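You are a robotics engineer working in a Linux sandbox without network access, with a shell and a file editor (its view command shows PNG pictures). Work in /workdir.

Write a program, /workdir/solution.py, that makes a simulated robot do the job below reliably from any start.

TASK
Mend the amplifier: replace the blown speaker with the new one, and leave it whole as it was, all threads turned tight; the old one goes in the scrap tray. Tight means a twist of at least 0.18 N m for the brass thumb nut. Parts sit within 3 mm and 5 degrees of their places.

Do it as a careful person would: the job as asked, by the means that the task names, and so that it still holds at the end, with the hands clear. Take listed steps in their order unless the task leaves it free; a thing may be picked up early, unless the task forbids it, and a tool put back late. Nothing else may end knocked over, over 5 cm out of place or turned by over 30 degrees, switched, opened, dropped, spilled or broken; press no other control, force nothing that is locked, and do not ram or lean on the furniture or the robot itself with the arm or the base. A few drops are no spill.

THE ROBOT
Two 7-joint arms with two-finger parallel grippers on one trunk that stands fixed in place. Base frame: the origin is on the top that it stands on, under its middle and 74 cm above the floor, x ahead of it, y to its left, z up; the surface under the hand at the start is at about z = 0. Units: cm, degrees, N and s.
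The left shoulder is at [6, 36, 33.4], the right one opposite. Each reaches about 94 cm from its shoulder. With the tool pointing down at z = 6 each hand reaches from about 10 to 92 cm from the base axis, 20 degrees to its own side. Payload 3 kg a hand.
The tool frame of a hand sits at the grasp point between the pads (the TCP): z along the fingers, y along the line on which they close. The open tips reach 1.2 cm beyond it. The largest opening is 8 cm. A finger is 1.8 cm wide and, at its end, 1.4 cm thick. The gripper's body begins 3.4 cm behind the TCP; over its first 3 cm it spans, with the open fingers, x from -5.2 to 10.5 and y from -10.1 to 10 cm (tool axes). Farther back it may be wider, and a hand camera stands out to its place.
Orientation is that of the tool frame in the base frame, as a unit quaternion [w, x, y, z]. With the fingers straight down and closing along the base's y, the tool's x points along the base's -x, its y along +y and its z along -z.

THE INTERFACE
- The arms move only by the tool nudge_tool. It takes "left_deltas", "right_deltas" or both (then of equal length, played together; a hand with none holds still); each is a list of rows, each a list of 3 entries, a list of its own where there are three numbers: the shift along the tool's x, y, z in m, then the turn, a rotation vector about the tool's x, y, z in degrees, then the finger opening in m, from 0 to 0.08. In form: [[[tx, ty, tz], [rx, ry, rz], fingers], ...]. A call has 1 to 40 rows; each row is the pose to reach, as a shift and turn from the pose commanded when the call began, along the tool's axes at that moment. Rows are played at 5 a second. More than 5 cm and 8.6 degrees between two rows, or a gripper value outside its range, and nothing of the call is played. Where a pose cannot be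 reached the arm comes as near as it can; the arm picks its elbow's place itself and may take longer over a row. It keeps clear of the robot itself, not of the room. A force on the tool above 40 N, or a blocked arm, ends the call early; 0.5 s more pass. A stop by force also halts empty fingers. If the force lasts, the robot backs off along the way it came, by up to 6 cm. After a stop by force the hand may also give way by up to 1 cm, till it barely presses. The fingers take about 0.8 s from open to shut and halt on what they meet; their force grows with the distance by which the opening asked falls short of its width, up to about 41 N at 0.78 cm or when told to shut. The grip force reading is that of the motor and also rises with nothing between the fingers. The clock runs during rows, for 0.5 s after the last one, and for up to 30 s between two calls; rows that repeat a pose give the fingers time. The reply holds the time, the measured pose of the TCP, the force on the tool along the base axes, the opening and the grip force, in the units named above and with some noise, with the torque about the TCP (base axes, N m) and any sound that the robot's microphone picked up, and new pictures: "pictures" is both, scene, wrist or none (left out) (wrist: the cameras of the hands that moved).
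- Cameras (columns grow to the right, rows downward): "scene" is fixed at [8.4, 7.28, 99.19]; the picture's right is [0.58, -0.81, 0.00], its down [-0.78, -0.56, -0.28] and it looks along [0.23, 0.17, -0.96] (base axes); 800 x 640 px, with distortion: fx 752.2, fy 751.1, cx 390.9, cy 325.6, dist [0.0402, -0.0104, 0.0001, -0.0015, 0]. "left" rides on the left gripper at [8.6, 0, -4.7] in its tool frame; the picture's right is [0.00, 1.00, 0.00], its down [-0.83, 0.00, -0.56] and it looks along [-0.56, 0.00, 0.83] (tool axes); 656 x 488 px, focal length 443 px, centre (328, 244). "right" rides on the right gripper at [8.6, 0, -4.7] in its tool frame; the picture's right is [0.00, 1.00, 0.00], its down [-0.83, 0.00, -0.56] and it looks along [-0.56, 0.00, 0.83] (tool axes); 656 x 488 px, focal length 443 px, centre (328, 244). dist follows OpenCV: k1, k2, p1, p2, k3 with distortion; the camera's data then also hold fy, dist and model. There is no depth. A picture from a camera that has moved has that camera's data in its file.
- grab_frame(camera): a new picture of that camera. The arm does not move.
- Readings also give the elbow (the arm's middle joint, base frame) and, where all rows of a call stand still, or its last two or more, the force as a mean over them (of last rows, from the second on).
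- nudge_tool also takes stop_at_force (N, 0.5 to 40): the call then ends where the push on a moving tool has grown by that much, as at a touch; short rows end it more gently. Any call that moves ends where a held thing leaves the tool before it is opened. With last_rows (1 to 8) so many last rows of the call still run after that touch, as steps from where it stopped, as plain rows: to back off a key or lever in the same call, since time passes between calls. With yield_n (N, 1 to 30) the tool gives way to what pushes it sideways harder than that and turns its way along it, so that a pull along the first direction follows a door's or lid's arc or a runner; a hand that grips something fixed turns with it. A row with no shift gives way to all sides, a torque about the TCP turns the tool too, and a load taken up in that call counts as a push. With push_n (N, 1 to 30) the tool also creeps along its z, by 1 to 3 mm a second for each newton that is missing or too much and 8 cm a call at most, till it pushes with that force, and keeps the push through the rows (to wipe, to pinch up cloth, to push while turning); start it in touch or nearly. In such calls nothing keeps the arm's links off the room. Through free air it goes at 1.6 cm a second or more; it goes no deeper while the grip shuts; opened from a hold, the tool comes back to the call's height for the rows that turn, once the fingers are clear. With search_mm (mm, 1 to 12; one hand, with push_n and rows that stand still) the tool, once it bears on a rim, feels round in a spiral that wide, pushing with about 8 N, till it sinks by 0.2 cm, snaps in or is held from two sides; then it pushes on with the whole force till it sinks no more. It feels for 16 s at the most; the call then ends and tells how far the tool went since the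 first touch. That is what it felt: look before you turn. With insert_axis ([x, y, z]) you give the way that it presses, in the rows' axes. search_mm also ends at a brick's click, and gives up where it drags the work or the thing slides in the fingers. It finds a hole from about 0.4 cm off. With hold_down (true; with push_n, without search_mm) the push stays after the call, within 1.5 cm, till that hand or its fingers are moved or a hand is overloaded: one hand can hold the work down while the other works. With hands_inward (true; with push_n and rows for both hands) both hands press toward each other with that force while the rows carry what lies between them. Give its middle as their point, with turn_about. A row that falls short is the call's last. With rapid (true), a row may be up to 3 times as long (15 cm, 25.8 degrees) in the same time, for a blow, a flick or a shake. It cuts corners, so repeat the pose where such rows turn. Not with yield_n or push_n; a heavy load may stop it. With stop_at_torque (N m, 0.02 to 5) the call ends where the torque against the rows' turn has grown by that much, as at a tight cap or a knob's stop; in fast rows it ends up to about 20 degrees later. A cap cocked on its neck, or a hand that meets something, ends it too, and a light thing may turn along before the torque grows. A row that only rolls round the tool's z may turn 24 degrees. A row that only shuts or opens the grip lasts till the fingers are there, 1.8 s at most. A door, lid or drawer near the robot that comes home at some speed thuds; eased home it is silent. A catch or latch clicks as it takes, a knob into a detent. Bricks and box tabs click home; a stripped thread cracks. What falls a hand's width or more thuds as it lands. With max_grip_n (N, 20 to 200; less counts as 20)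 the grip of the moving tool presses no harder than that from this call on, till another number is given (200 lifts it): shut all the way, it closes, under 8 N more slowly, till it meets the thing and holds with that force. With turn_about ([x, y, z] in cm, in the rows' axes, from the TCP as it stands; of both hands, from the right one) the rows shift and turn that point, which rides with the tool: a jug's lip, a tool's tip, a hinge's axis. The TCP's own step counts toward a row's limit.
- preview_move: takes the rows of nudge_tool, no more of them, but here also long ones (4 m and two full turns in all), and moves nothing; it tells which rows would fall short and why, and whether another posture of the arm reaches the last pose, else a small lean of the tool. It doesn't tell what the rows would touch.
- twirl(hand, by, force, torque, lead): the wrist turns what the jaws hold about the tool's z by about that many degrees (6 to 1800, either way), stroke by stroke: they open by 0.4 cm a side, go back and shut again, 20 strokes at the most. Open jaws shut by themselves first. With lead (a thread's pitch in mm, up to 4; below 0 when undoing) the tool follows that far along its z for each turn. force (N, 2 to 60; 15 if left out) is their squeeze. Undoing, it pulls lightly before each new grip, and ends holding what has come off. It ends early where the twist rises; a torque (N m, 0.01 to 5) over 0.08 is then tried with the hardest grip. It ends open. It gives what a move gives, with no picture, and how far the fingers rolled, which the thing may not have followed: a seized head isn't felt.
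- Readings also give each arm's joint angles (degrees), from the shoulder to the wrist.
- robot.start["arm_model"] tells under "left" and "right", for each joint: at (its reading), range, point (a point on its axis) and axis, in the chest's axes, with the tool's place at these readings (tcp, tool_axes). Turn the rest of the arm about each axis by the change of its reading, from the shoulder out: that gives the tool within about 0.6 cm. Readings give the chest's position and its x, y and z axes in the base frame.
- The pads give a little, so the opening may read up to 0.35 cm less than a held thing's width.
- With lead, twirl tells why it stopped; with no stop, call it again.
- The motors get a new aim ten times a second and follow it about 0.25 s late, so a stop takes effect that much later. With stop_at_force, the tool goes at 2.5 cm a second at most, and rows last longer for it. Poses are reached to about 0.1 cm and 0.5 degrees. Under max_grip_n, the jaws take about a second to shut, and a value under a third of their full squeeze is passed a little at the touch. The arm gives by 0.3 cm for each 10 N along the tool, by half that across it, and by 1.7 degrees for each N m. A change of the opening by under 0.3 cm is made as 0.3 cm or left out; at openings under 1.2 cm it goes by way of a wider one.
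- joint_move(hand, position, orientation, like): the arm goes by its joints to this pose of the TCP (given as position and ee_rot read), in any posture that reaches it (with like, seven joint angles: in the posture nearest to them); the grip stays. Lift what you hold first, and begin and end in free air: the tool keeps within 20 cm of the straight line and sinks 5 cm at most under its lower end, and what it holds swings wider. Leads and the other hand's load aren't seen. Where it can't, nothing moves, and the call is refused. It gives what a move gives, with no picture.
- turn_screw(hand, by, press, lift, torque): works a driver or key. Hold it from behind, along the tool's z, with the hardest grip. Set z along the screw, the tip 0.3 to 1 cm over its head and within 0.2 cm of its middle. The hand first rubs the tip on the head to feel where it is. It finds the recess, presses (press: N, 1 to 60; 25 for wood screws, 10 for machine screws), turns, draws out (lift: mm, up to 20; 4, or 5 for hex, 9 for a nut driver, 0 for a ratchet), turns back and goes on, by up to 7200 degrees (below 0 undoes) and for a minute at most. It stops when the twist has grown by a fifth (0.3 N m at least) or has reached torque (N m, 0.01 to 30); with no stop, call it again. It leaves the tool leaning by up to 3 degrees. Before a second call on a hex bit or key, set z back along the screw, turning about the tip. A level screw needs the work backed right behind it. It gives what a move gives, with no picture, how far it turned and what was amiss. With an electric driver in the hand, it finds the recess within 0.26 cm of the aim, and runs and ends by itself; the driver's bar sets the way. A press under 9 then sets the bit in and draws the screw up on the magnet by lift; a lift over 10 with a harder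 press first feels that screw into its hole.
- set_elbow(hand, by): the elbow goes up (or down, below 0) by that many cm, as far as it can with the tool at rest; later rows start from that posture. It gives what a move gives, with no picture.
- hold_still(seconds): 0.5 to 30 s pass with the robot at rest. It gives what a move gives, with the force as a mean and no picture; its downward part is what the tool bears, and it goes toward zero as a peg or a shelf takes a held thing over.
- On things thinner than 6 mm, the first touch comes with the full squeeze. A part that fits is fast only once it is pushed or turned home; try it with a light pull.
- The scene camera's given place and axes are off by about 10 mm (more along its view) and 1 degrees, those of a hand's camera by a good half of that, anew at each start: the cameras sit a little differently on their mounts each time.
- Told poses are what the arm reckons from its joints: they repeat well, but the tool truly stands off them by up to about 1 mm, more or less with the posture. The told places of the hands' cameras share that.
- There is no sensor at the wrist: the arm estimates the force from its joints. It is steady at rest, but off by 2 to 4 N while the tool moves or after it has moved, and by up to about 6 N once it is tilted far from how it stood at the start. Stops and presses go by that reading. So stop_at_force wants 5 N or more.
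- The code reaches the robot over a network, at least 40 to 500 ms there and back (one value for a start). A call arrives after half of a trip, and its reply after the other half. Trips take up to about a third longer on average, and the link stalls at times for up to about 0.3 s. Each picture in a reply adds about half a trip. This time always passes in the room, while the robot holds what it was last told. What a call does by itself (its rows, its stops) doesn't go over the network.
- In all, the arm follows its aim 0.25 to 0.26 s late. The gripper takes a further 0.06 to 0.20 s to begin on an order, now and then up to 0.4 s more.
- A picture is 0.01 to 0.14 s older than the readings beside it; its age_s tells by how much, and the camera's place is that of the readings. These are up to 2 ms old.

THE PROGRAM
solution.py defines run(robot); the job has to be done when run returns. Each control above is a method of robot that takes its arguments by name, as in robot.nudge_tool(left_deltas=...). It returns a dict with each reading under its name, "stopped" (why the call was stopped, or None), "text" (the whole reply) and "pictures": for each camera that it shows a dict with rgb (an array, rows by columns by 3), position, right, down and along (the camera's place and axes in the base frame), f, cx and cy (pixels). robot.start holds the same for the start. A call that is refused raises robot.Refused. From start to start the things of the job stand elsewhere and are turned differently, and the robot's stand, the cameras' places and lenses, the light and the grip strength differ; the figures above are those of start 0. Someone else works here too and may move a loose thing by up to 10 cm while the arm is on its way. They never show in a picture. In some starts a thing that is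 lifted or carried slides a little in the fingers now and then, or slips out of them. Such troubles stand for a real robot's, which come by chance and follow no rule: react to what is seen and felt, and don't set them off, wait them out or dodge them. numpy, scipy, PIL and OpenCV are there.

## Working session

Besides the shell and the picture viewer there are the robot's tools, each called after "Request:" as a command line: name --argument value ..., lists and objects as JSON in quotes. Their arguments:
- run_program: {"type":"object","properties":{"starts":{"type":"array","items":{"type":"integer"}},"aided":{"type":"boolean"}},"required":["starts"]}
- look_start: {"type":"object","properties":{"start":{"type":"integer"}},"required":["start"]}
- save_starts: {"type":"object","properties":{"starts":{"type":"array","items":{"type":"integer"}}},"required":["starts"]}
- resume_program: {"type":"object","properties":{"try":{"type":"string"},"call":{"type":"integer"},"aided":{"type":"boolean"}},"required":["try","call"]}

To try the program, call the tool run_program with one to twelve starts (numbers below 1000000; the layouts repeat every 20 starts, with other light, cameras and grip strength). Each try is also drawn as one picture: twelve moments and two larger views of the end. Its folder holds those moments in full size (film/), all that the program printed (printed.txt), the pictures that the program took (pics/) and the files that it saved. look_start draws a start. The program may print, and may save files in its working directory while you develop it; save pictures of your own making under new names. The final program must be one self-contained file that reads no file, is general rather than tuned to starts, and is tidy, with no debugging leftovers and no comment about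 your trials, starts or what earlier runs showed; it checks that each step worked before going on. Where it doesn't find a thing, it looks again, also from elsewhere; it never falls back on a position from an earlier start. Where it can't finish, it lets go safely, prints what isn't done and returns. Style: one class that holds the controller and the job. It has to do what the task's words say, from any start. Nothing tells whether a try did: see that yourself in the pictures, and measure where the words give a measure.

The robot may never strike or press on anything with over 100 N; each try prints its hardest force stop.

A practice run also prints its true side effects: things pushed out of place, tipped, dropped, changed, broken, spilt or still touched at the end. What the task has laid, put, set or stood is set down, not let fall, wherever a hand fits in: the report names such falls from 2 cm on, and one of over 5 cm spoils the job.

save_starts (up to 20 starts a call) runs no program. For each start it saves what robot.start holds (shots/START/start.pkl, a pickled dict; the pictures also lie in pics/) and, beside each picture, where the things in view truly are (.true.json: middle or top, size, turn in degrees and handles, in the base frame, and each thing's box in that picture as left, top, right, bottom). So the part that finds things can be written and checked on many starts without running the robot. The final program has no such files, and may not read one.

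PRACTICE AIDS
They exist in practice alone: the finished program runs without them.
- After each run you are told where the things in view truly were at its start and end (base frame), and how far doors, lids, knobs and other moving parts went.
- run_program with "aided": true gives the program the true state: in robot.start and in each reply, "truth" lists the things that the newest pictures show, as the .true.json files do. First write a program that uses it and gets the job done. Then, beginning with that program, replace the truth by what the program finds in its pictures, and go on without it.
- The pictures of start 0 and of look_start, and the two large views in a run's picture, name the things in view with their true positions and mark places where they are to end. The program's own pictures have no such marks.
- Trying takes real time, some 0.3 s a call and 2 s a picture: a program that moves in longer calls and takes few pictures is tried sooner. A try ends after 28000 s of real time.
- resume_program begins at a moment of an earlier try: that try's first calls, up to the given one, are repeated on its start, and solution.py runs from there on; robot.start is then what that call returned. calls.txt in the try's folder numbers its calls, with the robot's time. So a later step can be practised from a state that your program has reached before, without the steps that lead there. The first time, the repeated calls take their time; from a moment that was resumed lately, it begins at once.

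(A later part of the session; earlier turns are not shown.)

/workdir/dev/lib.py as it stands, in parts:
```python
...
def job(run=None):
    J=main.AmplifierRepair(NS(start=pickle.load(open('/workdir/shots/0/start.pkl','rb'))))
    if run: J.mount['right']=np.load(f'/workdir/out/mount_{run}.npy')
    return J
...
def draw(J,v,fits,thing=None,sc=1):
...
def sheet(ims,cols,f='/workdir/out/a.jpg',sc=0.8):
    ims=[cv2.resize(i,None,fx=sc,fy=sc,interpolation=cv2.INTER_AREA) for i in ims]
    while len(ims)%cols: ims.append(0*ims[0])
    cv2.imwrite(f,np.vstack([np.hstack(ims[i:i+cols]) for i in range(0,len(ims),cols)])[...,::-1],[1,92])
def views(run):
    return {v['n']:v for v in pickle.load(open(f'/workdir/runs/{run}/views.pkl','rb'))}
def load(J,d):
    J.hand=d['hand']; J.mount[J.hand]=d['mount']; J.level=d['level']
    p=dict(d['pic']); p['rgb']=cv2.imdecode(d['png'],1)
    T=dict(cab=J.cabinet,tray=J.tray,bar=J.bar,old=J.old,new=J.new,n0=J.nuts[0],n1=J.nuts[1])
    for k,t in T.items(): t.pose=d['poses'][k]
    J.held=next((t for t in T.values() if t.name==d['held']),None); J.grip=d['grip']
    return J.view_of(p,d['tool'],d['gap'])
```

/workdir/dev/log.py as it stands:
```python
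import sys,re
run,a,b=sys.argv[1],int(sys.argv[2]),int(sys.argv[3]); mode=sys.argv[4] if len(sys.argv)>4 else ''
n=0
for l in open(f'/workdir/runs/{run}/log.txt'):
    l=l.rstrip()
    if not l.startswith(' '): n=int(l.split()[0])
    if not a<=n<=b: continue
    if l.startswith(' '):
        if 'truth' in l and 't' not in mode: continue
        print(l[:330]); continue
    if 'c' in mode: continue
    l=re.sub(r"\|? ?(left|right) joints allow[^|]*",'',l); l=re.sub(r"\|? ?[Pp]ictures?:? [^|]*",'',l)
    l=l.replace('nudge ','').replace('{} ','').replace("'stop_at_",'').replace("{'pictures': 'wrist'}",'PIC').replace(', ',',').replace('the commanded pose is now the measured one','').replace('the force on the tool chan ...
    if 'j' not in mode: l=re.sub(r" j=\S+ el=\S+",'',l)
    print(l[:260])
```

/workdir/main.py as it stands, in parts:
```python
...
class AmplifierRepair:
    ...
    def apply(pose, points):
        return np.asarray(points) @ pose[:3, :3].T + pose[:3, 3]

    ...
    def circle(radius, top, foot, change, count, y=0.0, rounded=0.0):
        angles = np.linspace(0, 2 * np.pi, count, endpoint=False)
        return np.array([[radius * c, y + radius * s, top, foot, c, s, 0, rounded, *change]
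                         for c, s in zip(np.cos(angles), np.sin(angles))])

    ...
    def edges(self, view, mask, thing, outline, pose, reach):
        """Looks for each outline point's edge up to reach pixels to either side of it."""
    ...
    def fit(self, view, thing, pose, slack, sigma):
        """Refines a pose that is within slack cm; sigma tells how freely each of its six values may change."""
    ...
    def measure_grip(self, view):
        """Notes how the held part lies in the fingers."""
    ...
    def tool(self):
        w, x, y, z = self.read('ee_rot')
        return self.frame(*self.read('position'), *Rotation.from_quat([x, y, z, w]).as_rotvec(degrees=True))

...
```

View /workdir/out/a.jpg

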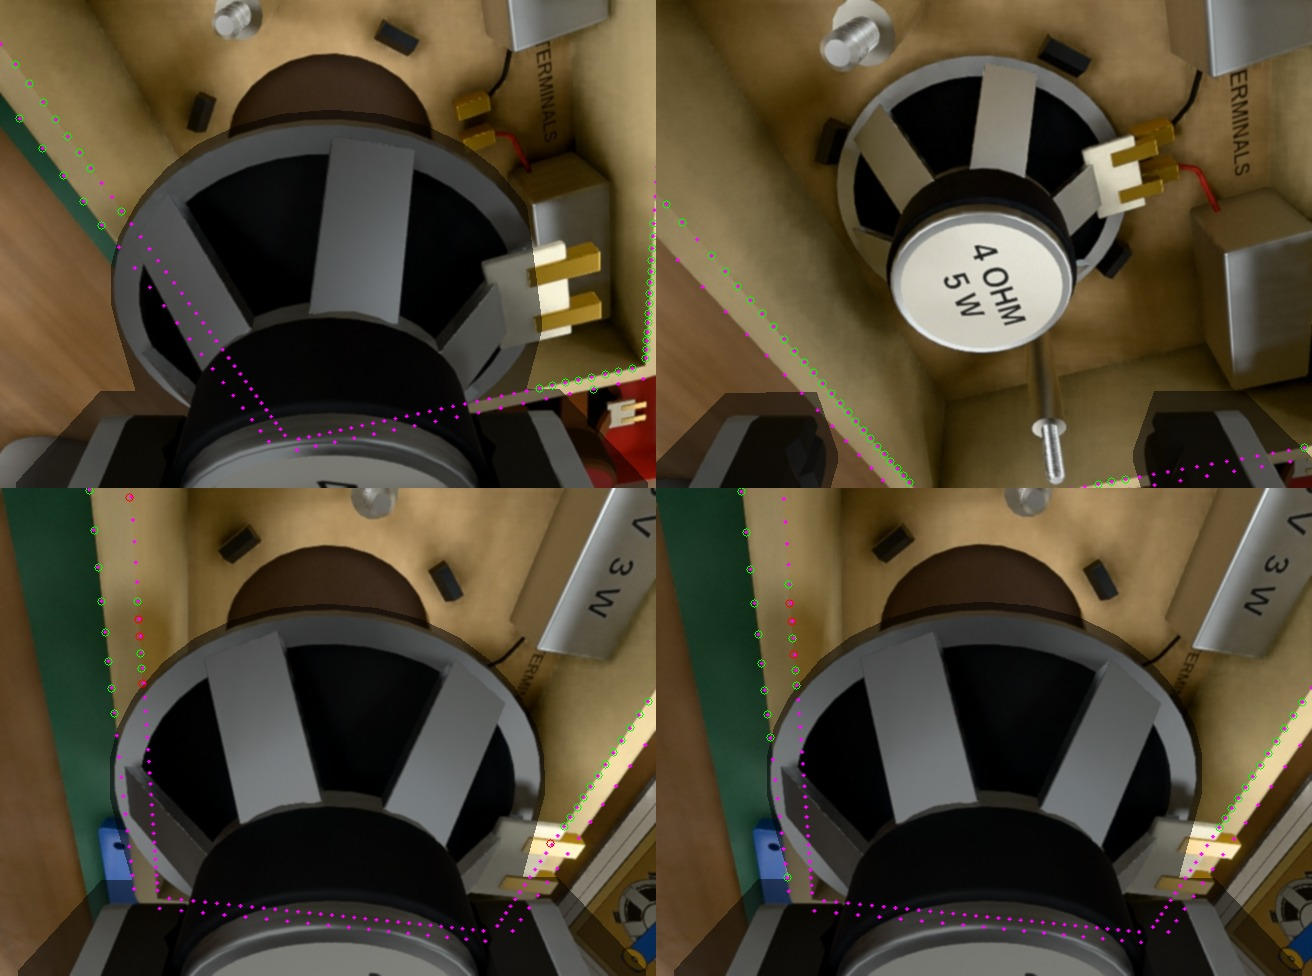

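```bash
cd /workdir && cat > dev/kin.py <<'E'
import pickle,numpy as np
from scipy.spatial.transform import Rotation as R
from scipy.optimize import least_squares
S=pickle.load(open('/workdir/shots/0/start.pkl','rb'))
def fk(h,q):
    m=S['arm_model'][h]; T=np.eye(4); pts=[]
    for a,p,at,x in zip(m['axis'],m['point'],m['at'],q):
        pts.append(T[:3,:3]@p+T[:3,3]+S['chest position'])
        r=R.from_rotvec(np.array(a)/np.linalg.norm(a)*(x-at),degrees=True).as_matrix(); G=np.eye(4); G[:3,:3]=r; G[:3,3]=p-r@p; T=T@G
    E=np.eye(4); E[:3,:3]=np.array(m['tool_axes']).T; E[:3,3]=m['tcp']; E=T@E; E[:3,3]+=S['chest position']
    return E,np.array(pts)
def ik(h,G,q0,fix=None):
    lo,hi=np.array(S['arm_model'][h]['range']).T
    def res(q):
        E,_=fk(h,q); r=[*(E[:3,3]-G[:3,3]),*R.from_matrix(E[:3,:3]@G[:3,:3].T).as_rotvec(degrees=True)/3]
        return r+[(q[fix[0]]-fix[1])/3] if fix else r
    s=least_squares(res,np.clip(q0,lo+.1,hi-.1),bounds=(lo,hi)); return s.x,np.sqrt(2*s.cost)
def down(x,y,z,yaw):
    G=np.eye(4); G[:3,:3]=(R.from_euler('z',yaw,degrees=True)*R.from_euler('y',180,degrees=True)).as_matrix(); G[:3,3]=x,y,z; return G
if __name__=='__main__':
    np.set_printoptions(precision=0,suppress=True,linewidth=200)
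    for P in ((30,19,6.5),(30,19,15.7),(25.6,40.8,5.35),(25.6,40.8,11.35),(25.6,40.8,16),(28.2,42.5,5.35)):
        print(P)
        for sg in (1,-1):
            q=np.array([0,-30,60*sg,160,60*sg,40,-45.])
            for j5 in range(20,165,15):
                q,e=ik('left',down(*P,-45),q,(4,j5*sg)); print('  ',q,round(e,2),fk('left',q)[1][3]) if e<0.5 else None
E
python dev/kin.py; ls runs/005_start1 runs/007_start13; grep -i "left" runs/005_start1/printed.txt | head -20 | cut -c1-250
```

```text
(30, 19, 6.5)
   [-94.  -3. 135. 173.  20.   6. -23.] 0.0 [12. 29. 65.]
   [-77.  -5. 123. 172.  35.   7. -34.] 0.0 [11. 28. 65.]
   [-66.  -8. 116. 170.  50.  10. -44.] 0.0 [ 9. 26. 64.]
   [-56. -16. 109. 168.  65.  16. -55.] 0.0 [ 6. 22. 63.]
   [-46. -32. 103. 166.  80.  31. -63.] 0.0 [-1. 17. 59.]
   [-36. -66. 102. 165.  95.  64. -65.] 0.0 [-13.  12.  44.]
   [-27. -99. 107. 167. 109.  95. -59.] 0.46 [-18.  15.  26.]
   [ 164.   -3. -135.  173.  -20.    6.    4.] 0.01 [15. 32. 65.]
   [ 148.   -5. -123.  172.  -35.    7.   14.] 0.0 [16. 34. 65.]
   [ 137.   -8. -116.  170.  -50.   10.   25.] 0.0 [17. 36. 64.]
   [ 126.  -16. -109.  168.  -65.   16.   35.] 0.0 [19. 40. 63.]
   [ 116.  -32. -103.  166.  -80.   31.   44.] 0.0 [21. 49. 59.]
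   [ 106.  -67. -102.  165.  -95.   64.   45.] 0.0 [22. 62. 44.]
   [  97.  -99. -107.  167. -109.   95.   40.] 0.46 [18. 66. 26.]
(30, 19, 15.7)
   [ 17. -26.  24. 174.  20.  32. -23.] 0.06 [-2. 35. 65.]
   [  4. -30.  42. 173.  35.  35. -33.] 0.0 [-5. 31. 64.]
   [ -9. -37.  58. 171.  50.  43. -43.] 0.0 [-8. 27. 61.]
   [-20. -53.  72. 169.  65.  57. -53.] 0.0 [-13.  20.  54.]
   [-28. -82.  82. 167.  80.  84. -61.] 0.0 [-18.  14.  39.]
   [ 53. -26. -24. 174. -20.  32.   4.] 0.06 [ 4. 44. 65.]
   [ 67. -30. -42. 173. -35.  35.  14.] 0.0 [ 7. 48. 64.]
   [ 80. -37. -58. 171. -50.  43.  24.] 0.0 [10. 53. 61.]
   [ 91. -53. -72. 169. -65.  57.  34.] 0.0 [14. 60. 54.]
   [ 99. -82. -82. 167. -80.  84.  41.] 0.0 [19. 66. 39.]
(25.6, 40.8, 5.35)
(25.6, 40.8, 11.35)
(25.6, 40.8, 16)
(28.2, 42.5, 5.35)
   [-125.   -8.  133.  174.   80.    6. -118.] 0.26 [17. 32. 64.]
   [ -85.  -37.  103.  174.   95.   36. -120.] 0.0 [12. 15. 57.]
   [  92.   -8. -132.  174.  -80.    6.   -5.] 0.25 [12. 45. 64.]
   [  52.  -38. -103.  174.  -95.   37.   -3.] 0.0 [-0. 57. 57.]
runs/005_start1:
calls.txt
film
film.png
pics
printed.txt
solution.py
v_off.pkl
v_off.png
v_up.pkl
v_up.png

runs/007_start13:
calls.txt
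film
film.png
pics
printed.txt
solution.py
v_bar_above.pkl
v_bar_above.png
v_bar_grip.pkl
v_bar_grip.png
v_bar_held.pkl
v_bar_held.png
v_bar_park.pkl
v_bar_park.png
v_bar_top.pkl
v_bar_top.png
v_empty_obl.pkl
v_empty_obl.png
v_empty_obl180.pkl
v_empty_obl180.png
v_empty_obl90.pkl
v_empty_obl90.png
v_empty_top.pkl
v_empty_top.png
v_n0_above.pkl
v_n0_above.png
v_n0_at.pkl
v_n0_at.png
v_n0_held.pkl
v_n0_held.png
v_n0_off.pkl
v_n0_off.png
v_n0_park.pkl
v_n0_park.png
v_n1_above.pkl
v_n1_above.png
v_n1_at.pkl
v_n1_at.png
v_n1_held.pkl
v_n1_held.png
v_n1_off.pkl
v_n1_off.png
v_n1_park.pkl
v_n1_park.png
v_old_above.pkl
v_old_above.png
v_old_grip.pkl
v_old_grip.png
v_old_held.pkl
v_old_held.png
v_old_top.pkl
v_old_top.png
v_old_tray.pkl
v_old_tray.png
v_park_top.pkl
v_park_top.png
v_r_c0.pkl
v_r_c0.png
v_r_c1.pkl
v_r_c1.png
v_r_c2.pkl
v_r_c2.png
v_r_c3.pkl
v_r_c3.png
v_r_c4.pkl
v_r_c4.png
v_r_over.pkl
v_r_over.png
v_scene0.pkl
v_scene0.png
v_scene1.pkl
v_scene1.png
```

```bash
cd /workdir && cat > dev/t5.py <<'E'
import sys; sys.path.insert(0,'/workdir/dev')
from kin import *
np.set_printoptions(precision=0,suppress=True,linewidth=200)
rng=np.random.default_rng(0)
lo,hi=np.array(S['arm_model']['left']['range']).T
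for r in (20,):
  for z in (5.35,11.35):
    out=[]
    for k in range(40):
        q,e=ik('left',down(6+r,36,z,-45),rng.uniform(lo,hi))
        if e<0.2: out.append(q)
    print(r,z,len(out)); [print('   ',q) for q in out[:6]]
# in-plane posture (j3=j5=0) j4, j6 against lean
for r in (16,20,24,28,32):
  for z in (5.35,11.35,15):
    row=[]
    for lean in (0,10,20,30,40):
        G=down(6+r,36,z,0); G[:3,:3]=R.from_euler('y',lean,degrees=True).as_matrix()@G[:3,:3]
        q,e=ik('left',G,np.array([0,-10,0,160,0,20,0.]),(2,0)); row.append('%d:%4.0f/%4.0f/%4.0f%s'%(lean,q[1],q[3],q[5],' ' if e<0.1 else '!'))
    print(r,z,*row)
E
python dev/t5.py
```

```text
20 5.35 16
    [ 35.   9. -58. 174. -99.  -8.  32.]
    [ 35.   9. -58. 174. -99.  -8.  32.]
    [ -34.    9.   57.  174.  100.   -8. -122.]
    [  34.    9.  -57.  173. -102.   -8.   35.]
    [ -34.    9.   58.  174.  100.   -7. -122.]
    [ 35.   9. -58. 174. -99.  -8.  32.]
20 11.35 6
    [  91.   16. -105.  165. -140.  -25.   83.]
    [ -86.   29.  104.  169.  120.  -33. -151.]
    [ -91.   17.  105.  165.  139.  -25. -172.]
    [ -83.   -8.   75.  162. -160.  -21.  108.]
    [ 100.    6. -106.  161. -164.  -21.  114.]
    [  89.   21. -105.  167. -131.  -28.   72.]
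16 5.35 0:   5/ 174/  -1! 10:   3/ 174/  26! 20:   2/ 174/  32! 30:   1/ 174/  38! 40:   4/ 170/  46 
16 11.35 0: -17/ 174/  44! 10: -17/ 174/  48! 20: -17/ 174/  52! 30: -16/ 174/  56! 40: -12/ 172/  60 
16 15 0: -31/ 174/  57! 10: -30/ 174/  60! 20: -28/ 174/  63! 30: -26/ 174/  65! 40: -21/ 171/  70 
20 5.35 0:   5/ 174/  -0! 10:   2/ 174/  22! 20:   0/ 174/  28! 30:   2/ 170/  38  40:   8/ 163/  49 
20 11.35 0: -16/ 174/  38! 10: -17/ 174/  42! 20: -17/ 174/  47! 30: -14/ 171/  52  40:  -6/ 165/  61 
20 15 0: -29/ 174/  49! 10: -28/ 174/  53! 20: -27/ 174/  56! 30: -22/ 171/  62  40: -13/ 164/  69 
24 5.35 0:   5/ 174/  -0! 10:   1/ 174/  17! 20:   2/ 170/  28  30:   6/ 163/  41  40:  12/ 156/  52 
24 11.35 0: -15/ 174/  30! 10: -16/ 174/  35! 20: -14/ 171/  43  30:  -7/ 164/  53  40:  -0/ 157/  63 
24 15 0: -26/ 174/  41! 10: -26/ 174/  45! 20: -22/ 171/  52  30: -15/ 164/  61  40:  -7/ 157/  70 
28 5.35 0:   5/ 174/   1! 10:   4/ 170/  17  20:   6/ 163/  31  30:  10/ 156/  44  40:  15/ 149/  56 
28 11.35 0: -13/ 174/  22! 10: -12/ 171/  31  20:  -8/ 164/  43  30:  -2/ 157/  54  40:   5/ 150/  65 
28 15 0: -23/ 174/  32! 10: -21/ 171/  40  20: -15/ 164/  51  30:  -8/ 157/  61  40:  -1/ 150/  71 
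32 5.35 0:   7/ 169/   4  10:   7/ 163/  20  20:  10/ 156/  34  30:  14/ 149/  47  40:  19/ 142/  59 
32 11.35 0:  -9/ 170/  18  10:  -6/ 164/  32  20:  -2/ 157/  45  30:   4/ 150/  56  40:  10/ 143/  68 
32 15 0: -18/ 170/  27  10: -14/ 164/  40  20:  -8/ 157/  52  30:  -2/ 149/  63  40:   5/ 142/  73 
```

```bash
cd /workdir && python dev/log.py 014_start0 285 385 | cut -c1-215 | sed 's/| stops so far: 3,the hardest at 40 N//'; sed -n 1,60p runs/014_start0/printed.txt | cut -c1-250
```

```text
285 t=571.2 r n=1 PIC p=[29.97,18.95,14.25] F=[0.2,-0.4,0.3] M=[-0.03,0.16,-0.22] gap=3.24 g=0.2 stops so far: 3,the hardest at 40 N
   # cab True [30.04 18.89  0.88][-0.1  0.  -0.2] ['1.00/94']
   # spot clamp bar True [29.97 19.05  7.01][ 0.3 -0.1 -0.2] ['0.86/88']
   # misfit clamp bar [0.17 0.07 0.02 0.47]
   # STEP fit_nut 285
286 t=573.8 r n=7 p=[25.17,0.85,11.73] F=[-0.1,-0.6,2.2] M=[-0.17,0.04,-0.04] gap=3.63 g=0.1 stops so far: 3,the hardest at 40 N
287 t=574.9 r n=2 p=[24.95,0.9,8.41] F=[0.8,-0.9,3.7] M=[-0.06,-0.08,-0.09] gap=3.63 g=0.1 stops so far: 3,the hardest at 40 N
288 t=575.9 r n=1 PIC p=[24.97,0.87,8.43] F=[0.9,-0.9,3.6] M=[-0.05,-0.09,-0.09] gap=3.63 g=0.0 stops so far: 3,the hardest at 40 N
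   # spot thumb nut True [24.99  0.86  0.93][ 0.1  0.2 89.8] ['1.00/64']
289 t=577.2 r n=2 p=[24.99,0.89,4.92] F=[0.8,-0.7,2.5] M=[0.06,0.13,-0.15] gap=3.63 g=0.0 stops so far: 3,the hardest at 40 N
290 t=579.3 r n=7 {force': 8} p=[25.0,0.9,2.52] F=[-0.3,-0.4,2.3] M=[-0.13,0.15,-0.22] gap=3.63 g=0.0 stops so far: 3,the hardest at 40 N
291 t=580.6 r n=1 p=[25.0,0.89,2.53] F=[-0.4,-0.7,2.7] M=[-0.14,0.13,-0.24] gap=2.49 g=39.7 stops so far: 3,the hardest at 40 N
292 t=583.0 r n=8 {force': 14} p=[24.98,0.88,5.26] F=[-0.2,-1.1,0.0] M=[0.0,-0.05,-0.33] gap=2.49 g=39.8 stops so far: 3,the hardest at 40 N
293 t=584.4 r n=3 p=[24.99,0.84,12.11] F=[0.2,-1.6,0.6] M=[0.06,0.03,-0.07] gap=2.49 g=39.9 stops so far: 3,the hardest at 40 N
294 t=588.2 r n=15 p=[29.96,25.76,12.95] F=[-0.1,1.5,1.9] M=[-0.25,0.18,-0.05] gap=2.49 g=39.2 stops so far: 3,the hardest at 40 N
295 t=589.2 r n=1 PIC p=[29.97,25.75,12.94] F=[-0.6,1.3,1.9] M=[-0.27,0.13,-0.08] gap=2.49 g=39.7 stops so far: 3,the hardest at 40 N
   # grip thumb nut [-0.18  0.01  1.71][  0.3   0.1 -20. ] ['0.96/50', '0.96/50', '0.98/51', '0.94/49']
   # cab True [29.97 18.88  0.85][-0.1 -0.  -0.1] ['0.51/48']
296 t=590.6 r n=2 p=[30.04,25.75,11.55] F=[1.5,0.5,3.6] M=[-0.09,0.19,-0.04] gap=2.49 g=39.6 stops so far: 3,the hardest at 40 N
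297 t=591.9 r n=3 p=[30.21,25.75,10.93] F=[1.3,-1.5,2.5] M=[0.04,0.23,-0.14] gap=2.49 g=39.4 stops so far: 3,the hardest at 40 N
298 t=593.9 r n=6 p=[30.24,25.76,10.57] F=[1.9,-2.0,12.1] M=[-0.06,0.2,-0.2] gap=2.49 g=39.8 stops so far: 3,the hardest at 40 N
299 t=595.4 r n=4 {force': 12} p=[30.23,25.71,11.69] F=[1.0,0.0,2.7] M=[-0.03,0.11,-0.27] gap=2.49 g=40.1 stops so far: 3,the hardest at 40 N
300 t=596.4 r n=1 p=[30.16,25.67,13.09] F=[0.5,0.4,1.5] M=[0.06,0.14,-0.31] gap=2.49 g=40.4 stops so far: 3,the hardest at 40 N
301 t=597.3 r n=1 PIC p=[30.18,25.67,13.09] F=[0.6,0.4,1.4] M=[0.04,0.17,-0.3] gap=2.49 g=39.3 stops so far: 3,the hardest at 40 N
   # grip thumb nut [-0.19 -0.01  1.73][  0.2   0.1 -20. ] ['0.98/50', '0.98/50', '0.98/51', '0.96/50']
   # cab True [29.91 18.89  0.8 ][-0.1  0.  -0.1] ['0.52/48']
302 t=598.7 r n=2 p=[30.02,25.73,11.55] F=[0.8,-0.6,3.8] M=[0.13,0.33,-0.21] gap=2.49 g=39.5 stops so far: 3,the hardest at 40 N
303 t=600.1 r n=3 p=[30.12,25.76,10.83] F=[1.5,-1.5,3.9] M=[0.14,0.38,-0.22] gap=2.49 g=39.8 stops so far: 3,the hardest at 40 N
304 t=601.8 r n=5 p=[30.12,25.73,10.22] F=[0.7,0.2,4.4] M=[-0.06,0.36,-0.15] gap=2.49 g=39.7 stops so far: 3,the hardest at 40 N
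305 t=604.6 r n=10 p=[30.04,25.72,10.15] F=[-1.8,0.7,3.6] M=[-0.32,0.17,-0.1] gap=2.49 g=39.5 stops so far: 3,the hardest at 40 N
306 t=605.7 r n=2 p=[30.04,25.72,10.15] F=[-1.4,3.6,-3.1] M=[-0.33,0.15,-0.08] gap=2.49 g=39.3 stops so far: 3,the hardest at 40 N
307 t=606.8 r n=2 p=[30.04,25.71,10.15] F=[-1.1,4.5,-5.0] M=[-0.35,0.14,-0.08] gap=2.49 g=39.8 stops so far: 3,the hardest at 40 N
308 t=608.0 r n=2 p=[30.04,25.7,10.17] F=[-1.1,5.0,-6.7] M=[-0.32,0.13,-0.08] gap=2.49 g=39.6 stops so far: 3,the hardest at 40 N
309 t=608.9 r n=1 p=[30.04,25.71,10.14] F=[-1.5,-1.7,3.0] M=[-0.36,0.21,-0.12] gap=2.49 g=39.4 stops so far: 3,the hardest at 40 N
310 t=612.5 r n=13 p=[30.14,25.73,10.16] F=[1.0,0.6,1.9] M=[-0.06,0.11,-0.15] gap=3.6 g=0.0 stops so far: 3,the hardest at 40 N
311 t=613.4 r n=1 p=[29.97,25.71,9.85] F=[0.7,1.3,1.4] M=[-0.13,0.08,-0.14] gap=3.6 g=0.0 stops so far: 3,the hardest at 40 N
312 t=618.6 r n=14 {torque': 0.35} p=[30.15,25.68,9.76] F=[6.6,1.3,1.3] M=[0.09,0.25,-0.1] gap=2.34 g=34.8 stops so far: 3,the hardest at 40 N
313 t=622.7 r n=14 p=[29.96,25.69,9.81] F=[0.9,-0.5,1.1] M=[-0.19,0.12,-0.12] gap=3.54 g=0.0 stops so far: 3,the hardest at 40 N
314 t=623.7 r n=1 p=[29.94,25.7,9.79] F=[1.0,-0.6,1.1] M=[-0.2,0.13,-0.16] gap=3.54 g=0.0 stops so far: 3,the hardest at 40 N
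315 t=628.7 r n=14 {torque': 0.35} p=[30.11,25.69,9.71] F=[8.7,0.9,3.0] M=[-0.12,0.25,0.09] gap=2.34 g=33.2 stops so far: 3,the hardest at 40 N
316 t=632.8 r n=14 p=[29.89,25.7,9.77] F=[0.7,0.0,0.5] M=[-0.06,0.07,0.04] gap=3.54 g=0.1 stops so far: 3,the hardest at 40 N
317 t=633.8 r n=1 p=[29.9,25.71,9.76] F=[0.7,-0.2,0.8] M=[-0.08,0.08,0.02] gap=3.54 g=0.0 stops so far: 3,the hardest at 40 N
318 t=637.7 r n=14 {torque': 0.35} p=[30.16,25.68,9.67] F=[1.8,-2.3,2.7] M=[-0.02,-0.22,-0.02] gap=2.34 g=32.6 stops so far: 3,the hardest at 40 N
319 t=641.5 r n=14 p=[29.93,25.72,9.68] F=[1.3,0.8,1.3] M=[-0.25,0.15,0.04] gap=3.54 g=0.1 stops so far: 3,the hardest at 40 N
320 t=642.4 r n=1 p=[29.98,25.69,9.68] F=[1.2,0.9,1.1] M=[-0.27,0.21,-0.02] gap=3.54 g=0.1 stops so far: 3,the hardest at 40 N
321 t=646.4 r n=14 {torque': 0.35} p=[30.14,25.69,9.63] F=[3.9,0.7,2.2] M=[-0.23,-0.03,-0.18] gap=2.34 g=32.7 stops so far: 3,the hardest at 40 N
322 t=650.5 r n=14 p=[29.96,25.7,9.65] F=[-2.4,0.9,3.3] M=[-0.12,-0.18,-0.07] gap=3.54 g=0.1 stops so far: 3,the hardest at 40 N
323 t=651.5 r n=1 p=[29.92,25.73,9.65] F=[-1.8,1.2,3.9] M=[-0.13,-0.04,-0.11] gap=3.54 g=0.1 stops so far: 3,the hardest at 40 N
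324 t=656.1 r n=14 {torque': 0.35} p=[30.11,25.68,9.57] F=[6.1,2.0,2.5] M=[-0.09,0.12,-0.18] gap=2.34 g=40.8 stops so far: 3,the hardest at 40 N
325 t=657.7 r n=1 p=[30.11,25.67,9.57] F=[0.6,0.7,2.2] M=[-0.09,0.13,-0.14] gap=3.63 g=0.1 stops so far: 3,the hardest at 40 N
326 t=659.0 r n=3 p=[29.92,25.69,13.52] F=[0.2,-0.2,0.4] M=[0.16,0.07,-0.16] gap=3.63 g=0.0 stops so far: 3,the hardest at 40 N
   # STEP fit_nut 326
327 t=662.0 r n=11 p=[25.87,-5.17,11.71] F=[0.8,2.1,3.2] M=[-0.36,0.07,-0.06] gap=3.63 g=0.1 stops so far: 3,the hardest at 40 N
328 t=663.2 r n=2 p=[25.95,-5.06,8.49] F=[0.5,1.3,2.5] M=[-0.27,0.0,-0.13] gap=3.63 g=0.0 stops so far: 3,the hardest at 40 N
329 t=664.1 r n=1 PIC p=[25.95,-5.08,8.51] F=[0.7,1.3,2.3] M=[-0.29,0.04,-0.12] gap=3.63 g=0.0 stops so far: 3,the hardest at 40 N
   # spot thumb nut True [25.86 -5.1   0.95][ 0.  -0.2 30.1] ['1.00/64']
330 t=665.4 r n=2 p=[25.88,-5.06,4.95] F=[1.4,-1.0,3.1] M=[-0.02,0.16,0.05] gap=3.63 g=0.0 stops so far: 3,the hardest at 40 N
331 t=667.6 r n=7 {force': 8} p=[25.86,-5.08,2.47] F=[0.2,-0.5,4.5] M=[0.08,0.1,0.01] gap=3.63 g=0.0 stops so far: 3,the hardest at 40 N
332 t=668.7 r n=1 p=[25.85,-5.09,2.48] F=[0.3,-0.6,4.9] M=[0.1,0.09,0.01] gap=2.34 g=32.9 stops so far: 3,the hardest at 40 N
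333 t=670.9 r n=7 {force': 14} p=[25.83,-5.18,5.22] F=[0.7,-1.3,2.1] M=[0.13,0.16,-0.27] gap=2.34 g=33.1 stops so far: 3,the hardest at 40 N
334 t=672.2 r n=3 p=[25.91,-5.13,12.07] F=[1.3,0.8,1.0] M=[-0.1,0.1,-0.24] gap=2.34 g=33.2 stops so far: 3,the hardest at 40 N
335 t=676.8 r n=19 p=[29.87,12.14,12.98] F=[1.9,-0.6,1.0] M=[-0.17,0.22,-0.21] gap=2.34 g=33.4 stops so far: 3,the hardest at 40 N
336 t=677.7 r n=1 PIC p=[29.88,12.1,12.98] F=[2.0,-0.7,1.0] M=[-0.18,0.23,-0.21] gap=2.34 g=33.3 stops so far: 3,the hardest at 40 N
   # grip thumb nut [-0.17  0.01  1.65][-0.3  0.1  0.1] ['0.96/48', '0.96/48', '0.98/48', '0.96/45']
   # cab True [29.92 18.85  0.75][ 0.  -0.  -0.4] ['0.65/53']
337 t=679.1 r n=2 p=[30.06,12.07,11.4] F=[0.9,-0.2,2.5] M=[-0.16,0.07,-0.31] gap=2.34 g=32.9 stops so far: 3,the hardest at 40 N
338 t=680.5 r n=3 p=[30.08,12.08,10.76] F=[0.5,-0.1,3.1] M=[-0.26,0.04,-0.12] gap=2.34 g=33.1 stops so far: 3,the hardest at 40 N
339 t=682.2 r n=5 p=[30.03,12.01,10.18] F=[0.7,-1.7,6.6] M=[-0.11,0.05,-0.18] gap=2.34 g=33.2 stops so far: 3,the hardest at 40 N
340 t=685.0 r n=10 p=[29.98,12.01,10.11] F=[-0.6,3.0,6.5] M=[-0.18,0.25,-0.04] gap=2.34 g=33.4 stops so far: 3,the hardest at 40 N
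341 t=686.1 r n=2 p=[29.98,12.01,10.11] F=[1.0,5.7,-1.0] M=[-0.15,0.28,-0.1] gap=2.34 g=33.0 stops so far: 3,the hardest at 40 N
342 t=687.3 r n=2 p=[29.98,12.0,10.11] F=[1.3,6.7,-3.9] M=[-0.15,0.28,-0.07] gap=2.34 g=33.4 stops so far: 3,the hardest at 40 N
343 t=688.4 r n=2 p=[29.98,11.88,10.12] F=[2.3,5.1,-8.7] M=[-0.13,0.3,-0.05] gap=2.34 g=33.3 stops so far: 3,the hardest at 40 N
344 t=689.4 r n=1 p=[29.99,11.88,10.11] F=[0.2,-4.6,7.8] M=[-0.21,0.36,-0.04] gap=2.34 g=33.7 stops so far: 3,the hardest at 40 N
345 t=693.4 r n=13 p=[30.06,11.94,10.01] F=[1.2,-0.8,1.6] M=[0.02,0.14,-0.19] gap=3.54 g=0.2 stops so far: 3,the hardest at 40 N
346 t=694.3 r n=1 p=[29.82,12.08,9.86] F=[1.5,0.6,3.0] M=[-0.05,0.24,-0.17] gap=3.54 g=0.1 stops so far: 3,the hardest at 40 N
347 t=699.7 r n=14 {torque': 0.35} p=[29.96,11.92,9.75] F=[3.3,-5.1,3.9] M=[-0.11,0.04,-0.22] gap=2.49 g=39.2 stops so far: 3,the hardest at 40 N
348 t=703.9 r n=14 p=[29.79,12.1,9.79] F=[1.2,0.8,3.0] M=[-0.19,0.19,-0.06] gap=3.6 g=0.1 stops so far: 3,the hardest at 40 N
349 t=704.8 r n=1 p=[29.88,12.0,9.79] F=[1.4,1.5,2.7] M=[-0.23,0.24,-0.01] gap=3.6 g=0.0 stops so far: 3,the hardest at 40 N
350 t=708.8 r n=14 {torque': 0.35} p=[30.07,11.87,9.7] F=[3.5,-4.1,2.0] M=[-0.07,0.26,-0.14] gap=2.34 g=35.0 stops so far: 3,the hardest at 40 N
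351 t=713.0 r n=14 p=[29.9,12.03,9.73] F=[0.9,-1.1,2.2] M=[-0.11,0.34,-0.27] gap=3.54 g=0.0 stops so far: 3,the hardest at 40 N
352 t=713.9 r n=1 p=[29.89,12.04,9.75] F=[0.0,0.3,1.8] M=[-0.18,0.09,-0.27] gap=3.54 g=0.0 stops so far: 3,the hardest at 40 N
353 t=719.6 r n=14 {torque': 0.35} p=[29.93,11.94,9.65] F=[3.5,-3.1,4.5] M=[-0.04,0.18,-0.14] gap=2.34 g=32.7 stops so far: 3,the hardest at 40 N
354 t=723.4 r n=14 p=[29.96,12.03,9.72] F=[-0.7,0.3,3.3] M=[-0.11,-0.19,-0.23] gap=3.54 g=0.0 stops so far: 3,the hardest at 40 N
355 t=724.3 r n=1 p=[29.8,12.06,9.6] F=[0.0,-0.1,2.1] M=[-0.02,-0.11,-0.2] gap=3.54 g=0.0 stops so far: 3,the hardest at 40 N
356 t=729.3 r n=14 {torque': 0.35} p=[29.95,11.94,9.58] F=[3.2,-4.5,3.3] M=[0.07,0.09,-0.16] gap=2.34 g=32.7 stops so far: 3,the hardest at 40 N
357 t=733.6 r n=14 p=[29.78,12.06,9.51] F=[1.1,-1.6,2.3] M=[0.21,0.12,-0.14] gap=3.54 g=0.1 stops so far: 3,the hardest at 40 N
358 t=734.6 r n=1 p=[29.89,12.09,9.63] F=[1.0,-0.5,2.4] M=[0.06,0.09,-0.21] gap=3.54 g=0.0 stops so far: 3,the hardest at 40 N
359 t=739.7 r n=14 {torque': 0.35} p=[29.92,11.95,9.54] F=[1.7,-3.2,1.6] M=[0.09,-0.09,-0.09] gap=2.34 g=40.8 stops so far: 3,the hardest at 40 N
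360 t=740.9 r n=1 p=[29.84,12.06,9.54] F=[-0.2,-1.8,1.7] M=[0.09,-0.01,-0.07] gap=3.63 g=0.0 stops so far: 3,the hardest at 40 N
361 t=742.2 r n=3 p=[29.9,12.06,13.54] F=[1.3,0.2,0.0] M=[0.03,0.24,-0.23] gap=3.63 g=0.0 stops so far: 3,the hardest at 40 N
   # STEP tighten_nut 361
362 t=747.1 r n=21 p=[29.93,12.04,14.38] F=[0.0,1.0,1.6] M=[-0.18,0.01,-0.07] gap=3.63 g=0.0 stops so far: 3,the hardest at 40 N
363 t=748.1 r n=1 PIC p=[29.91,12.05,14.38] F=[0.0,1.1,1.5] M=[-0.19,0.04,-0.05] gap=3.63 g=0.0 stops so far: 3,the hardest at 40 N
   # cab True [29.99 18.71  0.86][-0.1  0.1 -0.3] ['0.78/87']
   # spot thumb nut True [30.01 11.88  8.24][ 0.   0.2 -0.3] ['1.00/64']
   # misfit thumb nut [0.06 0.28 0.   0.16]
364 t=751.4 r n=12 {force': 8} p=[29.94,11.94,9.71] F=[1.1,0.5,4.0] M=[-0.06,0.07,0.02] gap=3.63 g=0.1 stops so far: 3,the hardest at 40 N
365 t=753.4 r n=6 p=[29.96,11.96,9.79] F=[0.4,-1.9,2.0] M=[0.3,0.17,-0.13] gap=3.63 g=0.1 stops so far: 3,the hardest at 40 N
366 t=754.3 r n=1 p=[29.95,11.96,9.7] F=[0.9,-1.9,2.3] M=[0.31,0.21,-0.1] gap=3.63 g=0.0 stops so far: 3,the hardest at 40 N
367 t=758.7 r n=14 {torque': 0.35} p=[30.01,11.91,9.58] F=[2.8,2.1,1.8] M=[-0.03,0.15,-0.27] gap=2.34 g=32.7 stops so far: 3,the hardest at 40 N
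368 t=762.4 r n=14 p=[30.0,11.93,9.63] F=[-0.4,-0.5,2.2] M=[0.1,0.15,0.04] gap=3.54 g=0.1 stops so far: 3,the hardest at 40 N
369 t=763.4 r n=1 p=[29.93,11.86,9.62] F=[0.2,0.1,1.8] M=[-0.04,0.17,0.09] gap=3.54 g=0.1 stops so far: 3,the hardest at 40 N
370 t=767.4 r n=14 {torque': 0.35} p=[30.06,11.89,9.52] F=[4.4,0.9,3.8] M=[-0.21,0.19,-0.01] gap=2.34 g=32.8 stops so far: 3,the hardest at 40 N
371 t=771.5 r n=14 p=[30.01,11.9,9.59] F=[0.9,0.2,1.7] M=[0.0,0.14,-0.08] gap=3.54 g=0.1 stops so far: 3,the hardest at 40 N
372 t=772.5 r n=1 p=[29.88,11.95,9.57] F=[1.7,0.0,1.3] M=[0.03,0.22,-0.09] gap=3.54 g=0.0 stops so far: 3,the hardest at 40 N
373 t=775.7 r n=14 {torque': 0.35} p=[29.96,11.96,9.52] F=[1.1,-0.6,2.4] M=[-0.17,0.17,0.0] gap=2.37 g=36.1 stops so far: 3,the hardest at 40 N | stopped in row 9 (right hand): the torque grew by the amount asked; 
374 t=777.3 r n=3 p=[29.91,11.97,9.51] F=[-0.4,-0.1,3.4] M=[0.03,-0.02,-0.13] gap=3.66 g=0.1 stops so far: 3,the hardest at 40 N
375 t=778.2 r n=1 p=[30.0,11.88,9.52] F=[-1.6,-0.2,3.4] M=[0.01,-0.1,-0.15] gap=3.66 g=0.0 stops so far: 3,the hardest at 40 N
376 t=780.0 r n=32 {torque': 0.3} p=[30.0,11.89,9.51] F=[-0.1,-1.7,1.8] M=[0.01,0.07,-0.29] gap=2.49 g=38.8 stops so far: 3,the hardest at 40 N | stopped in row 4 (right hand): the torque grew by the amount asked; 
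   # twist -0.13999999999999999 2.49
377 t=782.4 r n=6 p=[30.02,11.87,9.54] F=[0.2,0.4,2.3] M=[-0.19,0.18,-0.04] gap=3.6 g=0.1 stops so far: 3,the hardest at 40 N
378 t=783.4 r n=1 p=[29.91,11.96,9.5] F=[0.8,-0.7,1.3] M=[-0.01,0.29,-0.09] gap=3.6 g=0.0 stops so far: 3,the hardest at 40 N
379 t=784.8 r n=14 {torque': 0.35} p=[30.0,11.92,9.5] F=[0.4,-0.7,2.1] M=[0.02,0.1,-0.14] gap=2.46 g=39.1 stops so far: 3,the hardest at 40 N | stopped in row 3 (right hand): the torque grew by the amount asked; 
380 t=786.9 r n=6 p=[30.03,11.95,9.53] F=[1.0,0.4,0.7] M=[-0.07,0.19,-0.1] gap=3.54 g=0.0 stops so far: 3,the hardest at 40 N
381 t=787.9 r n=1 p=[29.93,11.9,9.52] F=[0.5,0.0,1.4] M=[-0.05,0.1,-0.04] gap=3.54 g=0.0 stops so far: 3,the hardest at 40 N
382 t=789.4 r n=32 {torque': 0.3} p=[29.96,11.9,9.52] F=[0.8,-1.3,0.8] M=[-0.07,0.1,-0.16] gap=2.52 g=39.4 stops so far: 3,the hardest at 40 N | stopped in row 3 (right hand): the torque grew by the amount asked; 
   # twist -0.12 2.52
383 t=791.7 r n=6 p=[29.98,11.9,9.55] F=[1.0,0.2,1.6] M=[-0.26,0.24,-0.04] gap=3.6 g=0.1 stops so far: 3,the hardest at 40 N
384 t=792.7 r n=1 p=[29.93,11.96,9.5] F=[1.0,-0.3,1.7] M=[-0.17,0.24,-0.09] gap=3.6 g=0.1 stops so far: 3,the hardest at 40 N
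385 t=794.1 r n=14 {torque': 0.35} p=[29.96,11.92,9.41] F=[-0.5,-1.2,3.2] M=[-0.08,0.06,-0.04] gap=2.46 g=39.4 stops so far: 3,the hardest at 40 N | stopped in row 3 (right hand): the torque grew by the amount asked
at call 136 take_off_nut: Something is in the way of the thumb nut.
at call 217 fit_new: The new speaker does not sit right.
at call 238 fit_new: The cabinet does not show clearly from close by.
at call 250 fit_new: The cabinet does not show clearly from close by.
at call 447 tighten_nut: The nut did not come tight.
at call 524 tighten_nut: The nut did not come tight.
at call 601 tighten_nut: The nut did not come tight.
at call 678 tighten_nut: The nut did not come tight.
at call 755 tighten_nut: The nut did not come tight.
Stopped: a step failed again and again. Not done: tighten the first nut; tighten the second nut; check the first nut.
cpu 41
```

View /workdir/shots/2/pics/000_scene.png

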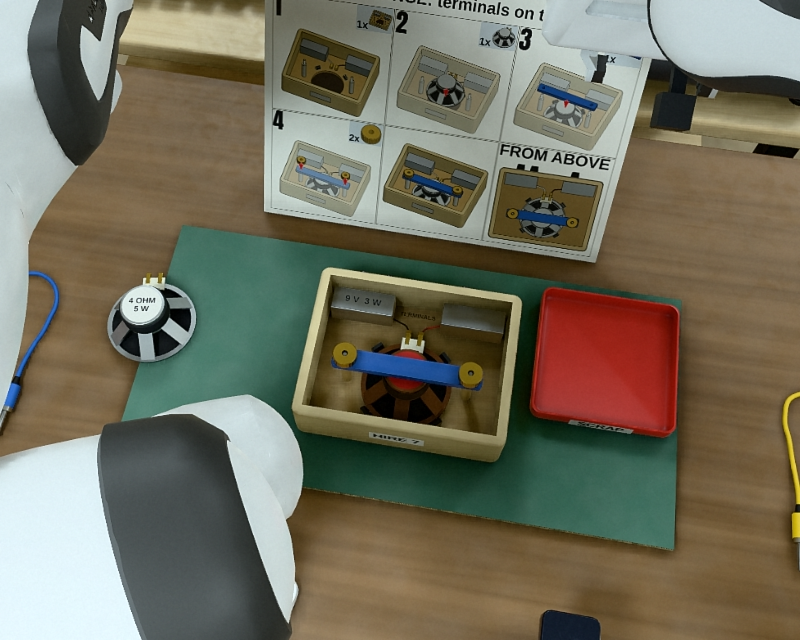

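```bash
cd /workdir && python - <<'E'
import sys; sys.path.insert(0,'dev')
from lib import *
for run in ('014_start0','014_start3'):
    V=views(run); J=job()
    print(run)
    first=True
    for n,d in V.items():
        if n>400: break
        tr=d['truth'] or []
        if first and tr: print(tr[:3]); first=False
        if d['held']=='thumb nut':
            v=load(J,d); J.held=J.nuts[0]; g0=J.grip.copy(); J.measure_grip(v)
            nuts=[t['centre'] for t in tr if t['name'].startswith('brass')]
            P=(v.tool@J.grip)[:3,3]; c=min(nuts,key=lambda c:np.linalg.norm(np.array(c)-P))
            print(n,'prior',g0[:3,3],'meas',J.grip[:3,3],'true',J.apply(np.linalg.inv(v.tool),np.array(c)-[0,0,0.6]),c,'mount',d['mount'],d['level'].round(2))
E
grep -n "mount" runs/014_start3/log.txt | sed -n '7p;14p'; grep -n "mount" runs/014_start0/log.txt | sed -n '7p;14p'
```

```text
014_start0
[{'name': 'new speaker', 'centre': [39.3, 47.1, 3.4], 'size': [10.3, 11.1, 5.0], 'yaw': -1.0, 'tilt': 0, 'foot_top_z': [0.9, 5.9]}, {'name': 'clamp bar', 'centre': [30.0, 19.0, 7.6], 'size': [16.4, 2.2, 0.9], 'yaw': -90.0, 'tilt': 0, 'foot_top_z': [7.1, 8.0]}, {'name': 'brass thumb nut', 'centre': [30.0, 25.8, 8.6], 'size': [2.6, 2.6, 1.2], 'yaw': -90.0, 'tilt': 0, 'foot_top_z': [8.0, 9.2]}]
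72 prior [0.  0.  1.5] meas [-0.07 -0.01  1.5 ] true [-0.05  0.05  1.44] [26.0, -4.9, 4.5] mount [-0.42  0.45  0.06 -0.82  0.09 -0.06] 0.84
133 prior [0.  0.  1.5] meas [-0.07 -0.02  1.41] true [-0.05 -0.02  1.39] [25.5, 32.1, 11.8] mount [-0.42  0.45  0.06 -0.82  0.09 -0.06] 0.84
139 prior [-0.06 -0.02  1.41] meas [-0.05 -0.01  1.44] true [-0.05 -0.08  1.43] [25.1, 0.9, 4.4] mount [-0.42  0.45  0.06 -0.82  0.09 -0.06] 0.84
295 prior [ 0.03 -0.    1.58] meas [-0.18  0.01  1.71] true [ 0.03 -0.06  1.64] [30.0, 25.8, 11.9] mount [-0.42  0.45  0.06 -0.82  0.09 -0.06] 0.95
301 prior [-0.18  0.01  1.71] meas [-0.19 -0.01  1.73] true [ 0.02 -0.03  1.59] [30.2, 25.7, 12.1] mount [-0.42  0.45  0.06 -0.82  0.09 -0.06] 0.95
336 prior [ 0.   -0.02  1.53] meas [-0.09  0.01  1.6 ] true [0.02 0.01 1.58] [29.9, 12.1, 12.0] mount [-0.42  0.45  0.06 -0.82  0.09 -0.06] 0.95
014_start3
[{'name': 'new speaker', 'centre': [39.3, 43.8, 3.4], 'size': [10.3, 11.1, 5.0], 'yaw': -96.0, 'tilt': 0, 'foot_top_z': [0.9, 5.9]}, {'name': 'clamp bar', 'centre': [30.0, 19.0, 7.6], 'size': [16.4, 2.2, 0.9], 'yaw': -90.0, 'tilt': 0, 'foot_top_z': [7.1, 8.0]}, {'name': 'brass thumb nut', 'centre': [30.0, 25.8, 8.6], 'size': [2.6, 2.6, 1.2], 'yaw': -90.0, 'tilt': 0, 'foot_top_z': [8.0, 9.2]}]
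70 prior [0.  0.  1.5] meas [ 0.01 -0.01  1.43] true [-0.06 -0.04  1.47] [26.0, -5.0, 4.5] mount [ 0.21  0.6   0.15  0.4  -0.33  0.46] 0.88
126 prior [-0.   0.   1.5] meas [-0.01 -0.01  1.46] true [0.04 0.05 1.55] [25.6, 32.1, 11.7] mount [ 0.21  0.6   0.15  0.4  -0.33  0.46] 0.88
132 prior [-0.05 -0.01  1.48] meas [-0.05 -0.01  1.51] true [ 0.01 -0.02  1.49] [25.0, 0.9, 4.4] mount [ 0.21  0.6   0.15  0.4  -0.33  0.46] 0.88
236 prior [ 0.06 -0.03  1.48] meas [ 0.02 -0.02  1.6 ] true [-0.01  0.05  1.63] [29.8, 25.7, 11.9] mount [ 0.21  0.6   0.15  0.4  -0.33  0.46] 1.02
270 prior [-0.03  0.05  1.5 ] meas [-0.17  0.01  1.66] true [-0.11 -0.05  1.56] [29.7, 12.3, 12.1] mount [ 0.21  0.6   0.15  0.4  -0.33  0.46] 1.02
43:   # mount [ 0.21  0.6   0.15  0.4  -0.33  0.46] [30.04 18.97  0.88][ 0.   0.  -0.3] [0.41, 0.25, 0.22, 0.26, 0.37, 0.14, 0.42]
279:   # mount [-0.34  0.38  0.29  0.16 -0.27  0.49] [29.88 19.01  1.02][ 0.   0.  -0.7] [0.14, 0.5, 0.25, 0.36, 0.26, 0.33, 0.24]
43:   # mount [-0.42  0.45  0.06 -0.82  0.09 -0.06] [30.01 18.93  0.84][ 0.   0.  -0.1] [0.21, 0.3, 0.26, 0.13, 0.18, 0.16, 0.2]
286:   # mount [-0.05  0.14  0.94  0.09  0.08  0.23] [30.08 18.83  0.95][0.  0.  0.3] [0.22, 0.13, 0.21, 0.26, 0.1, 0.14, 0.16]
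```

```bash
cd /workdir && python - <<'E'
import sys; sys.path.insert(0,'dev')
from lib import *
ims=[]
for run,n in (('014_start0',72),('014_start0',295),('014_start0',336),('014_start3',270)):
    V=views(run); J=job(); d=V[n]
    v=load(J,d); J.held=J.nuts[0]; g0=J.grip.copy(); J.measure_grip(v)
    f=J.fit(v,J.held,v.tool@J.grip,0.15,main.IN_HAND)
    im=draw(J,v,[(J.held,v.tool@J.grip)],None,2)
    for p in f.edges.pixels: cv2.circle(im,(int(p[0]*2),int(p[1]*2)),3,(0,255,0),1)
    ims.append(im[330:976,300:1000])
sheet(ims,2,sc=0.95)
E
```

```text
(no output)
```

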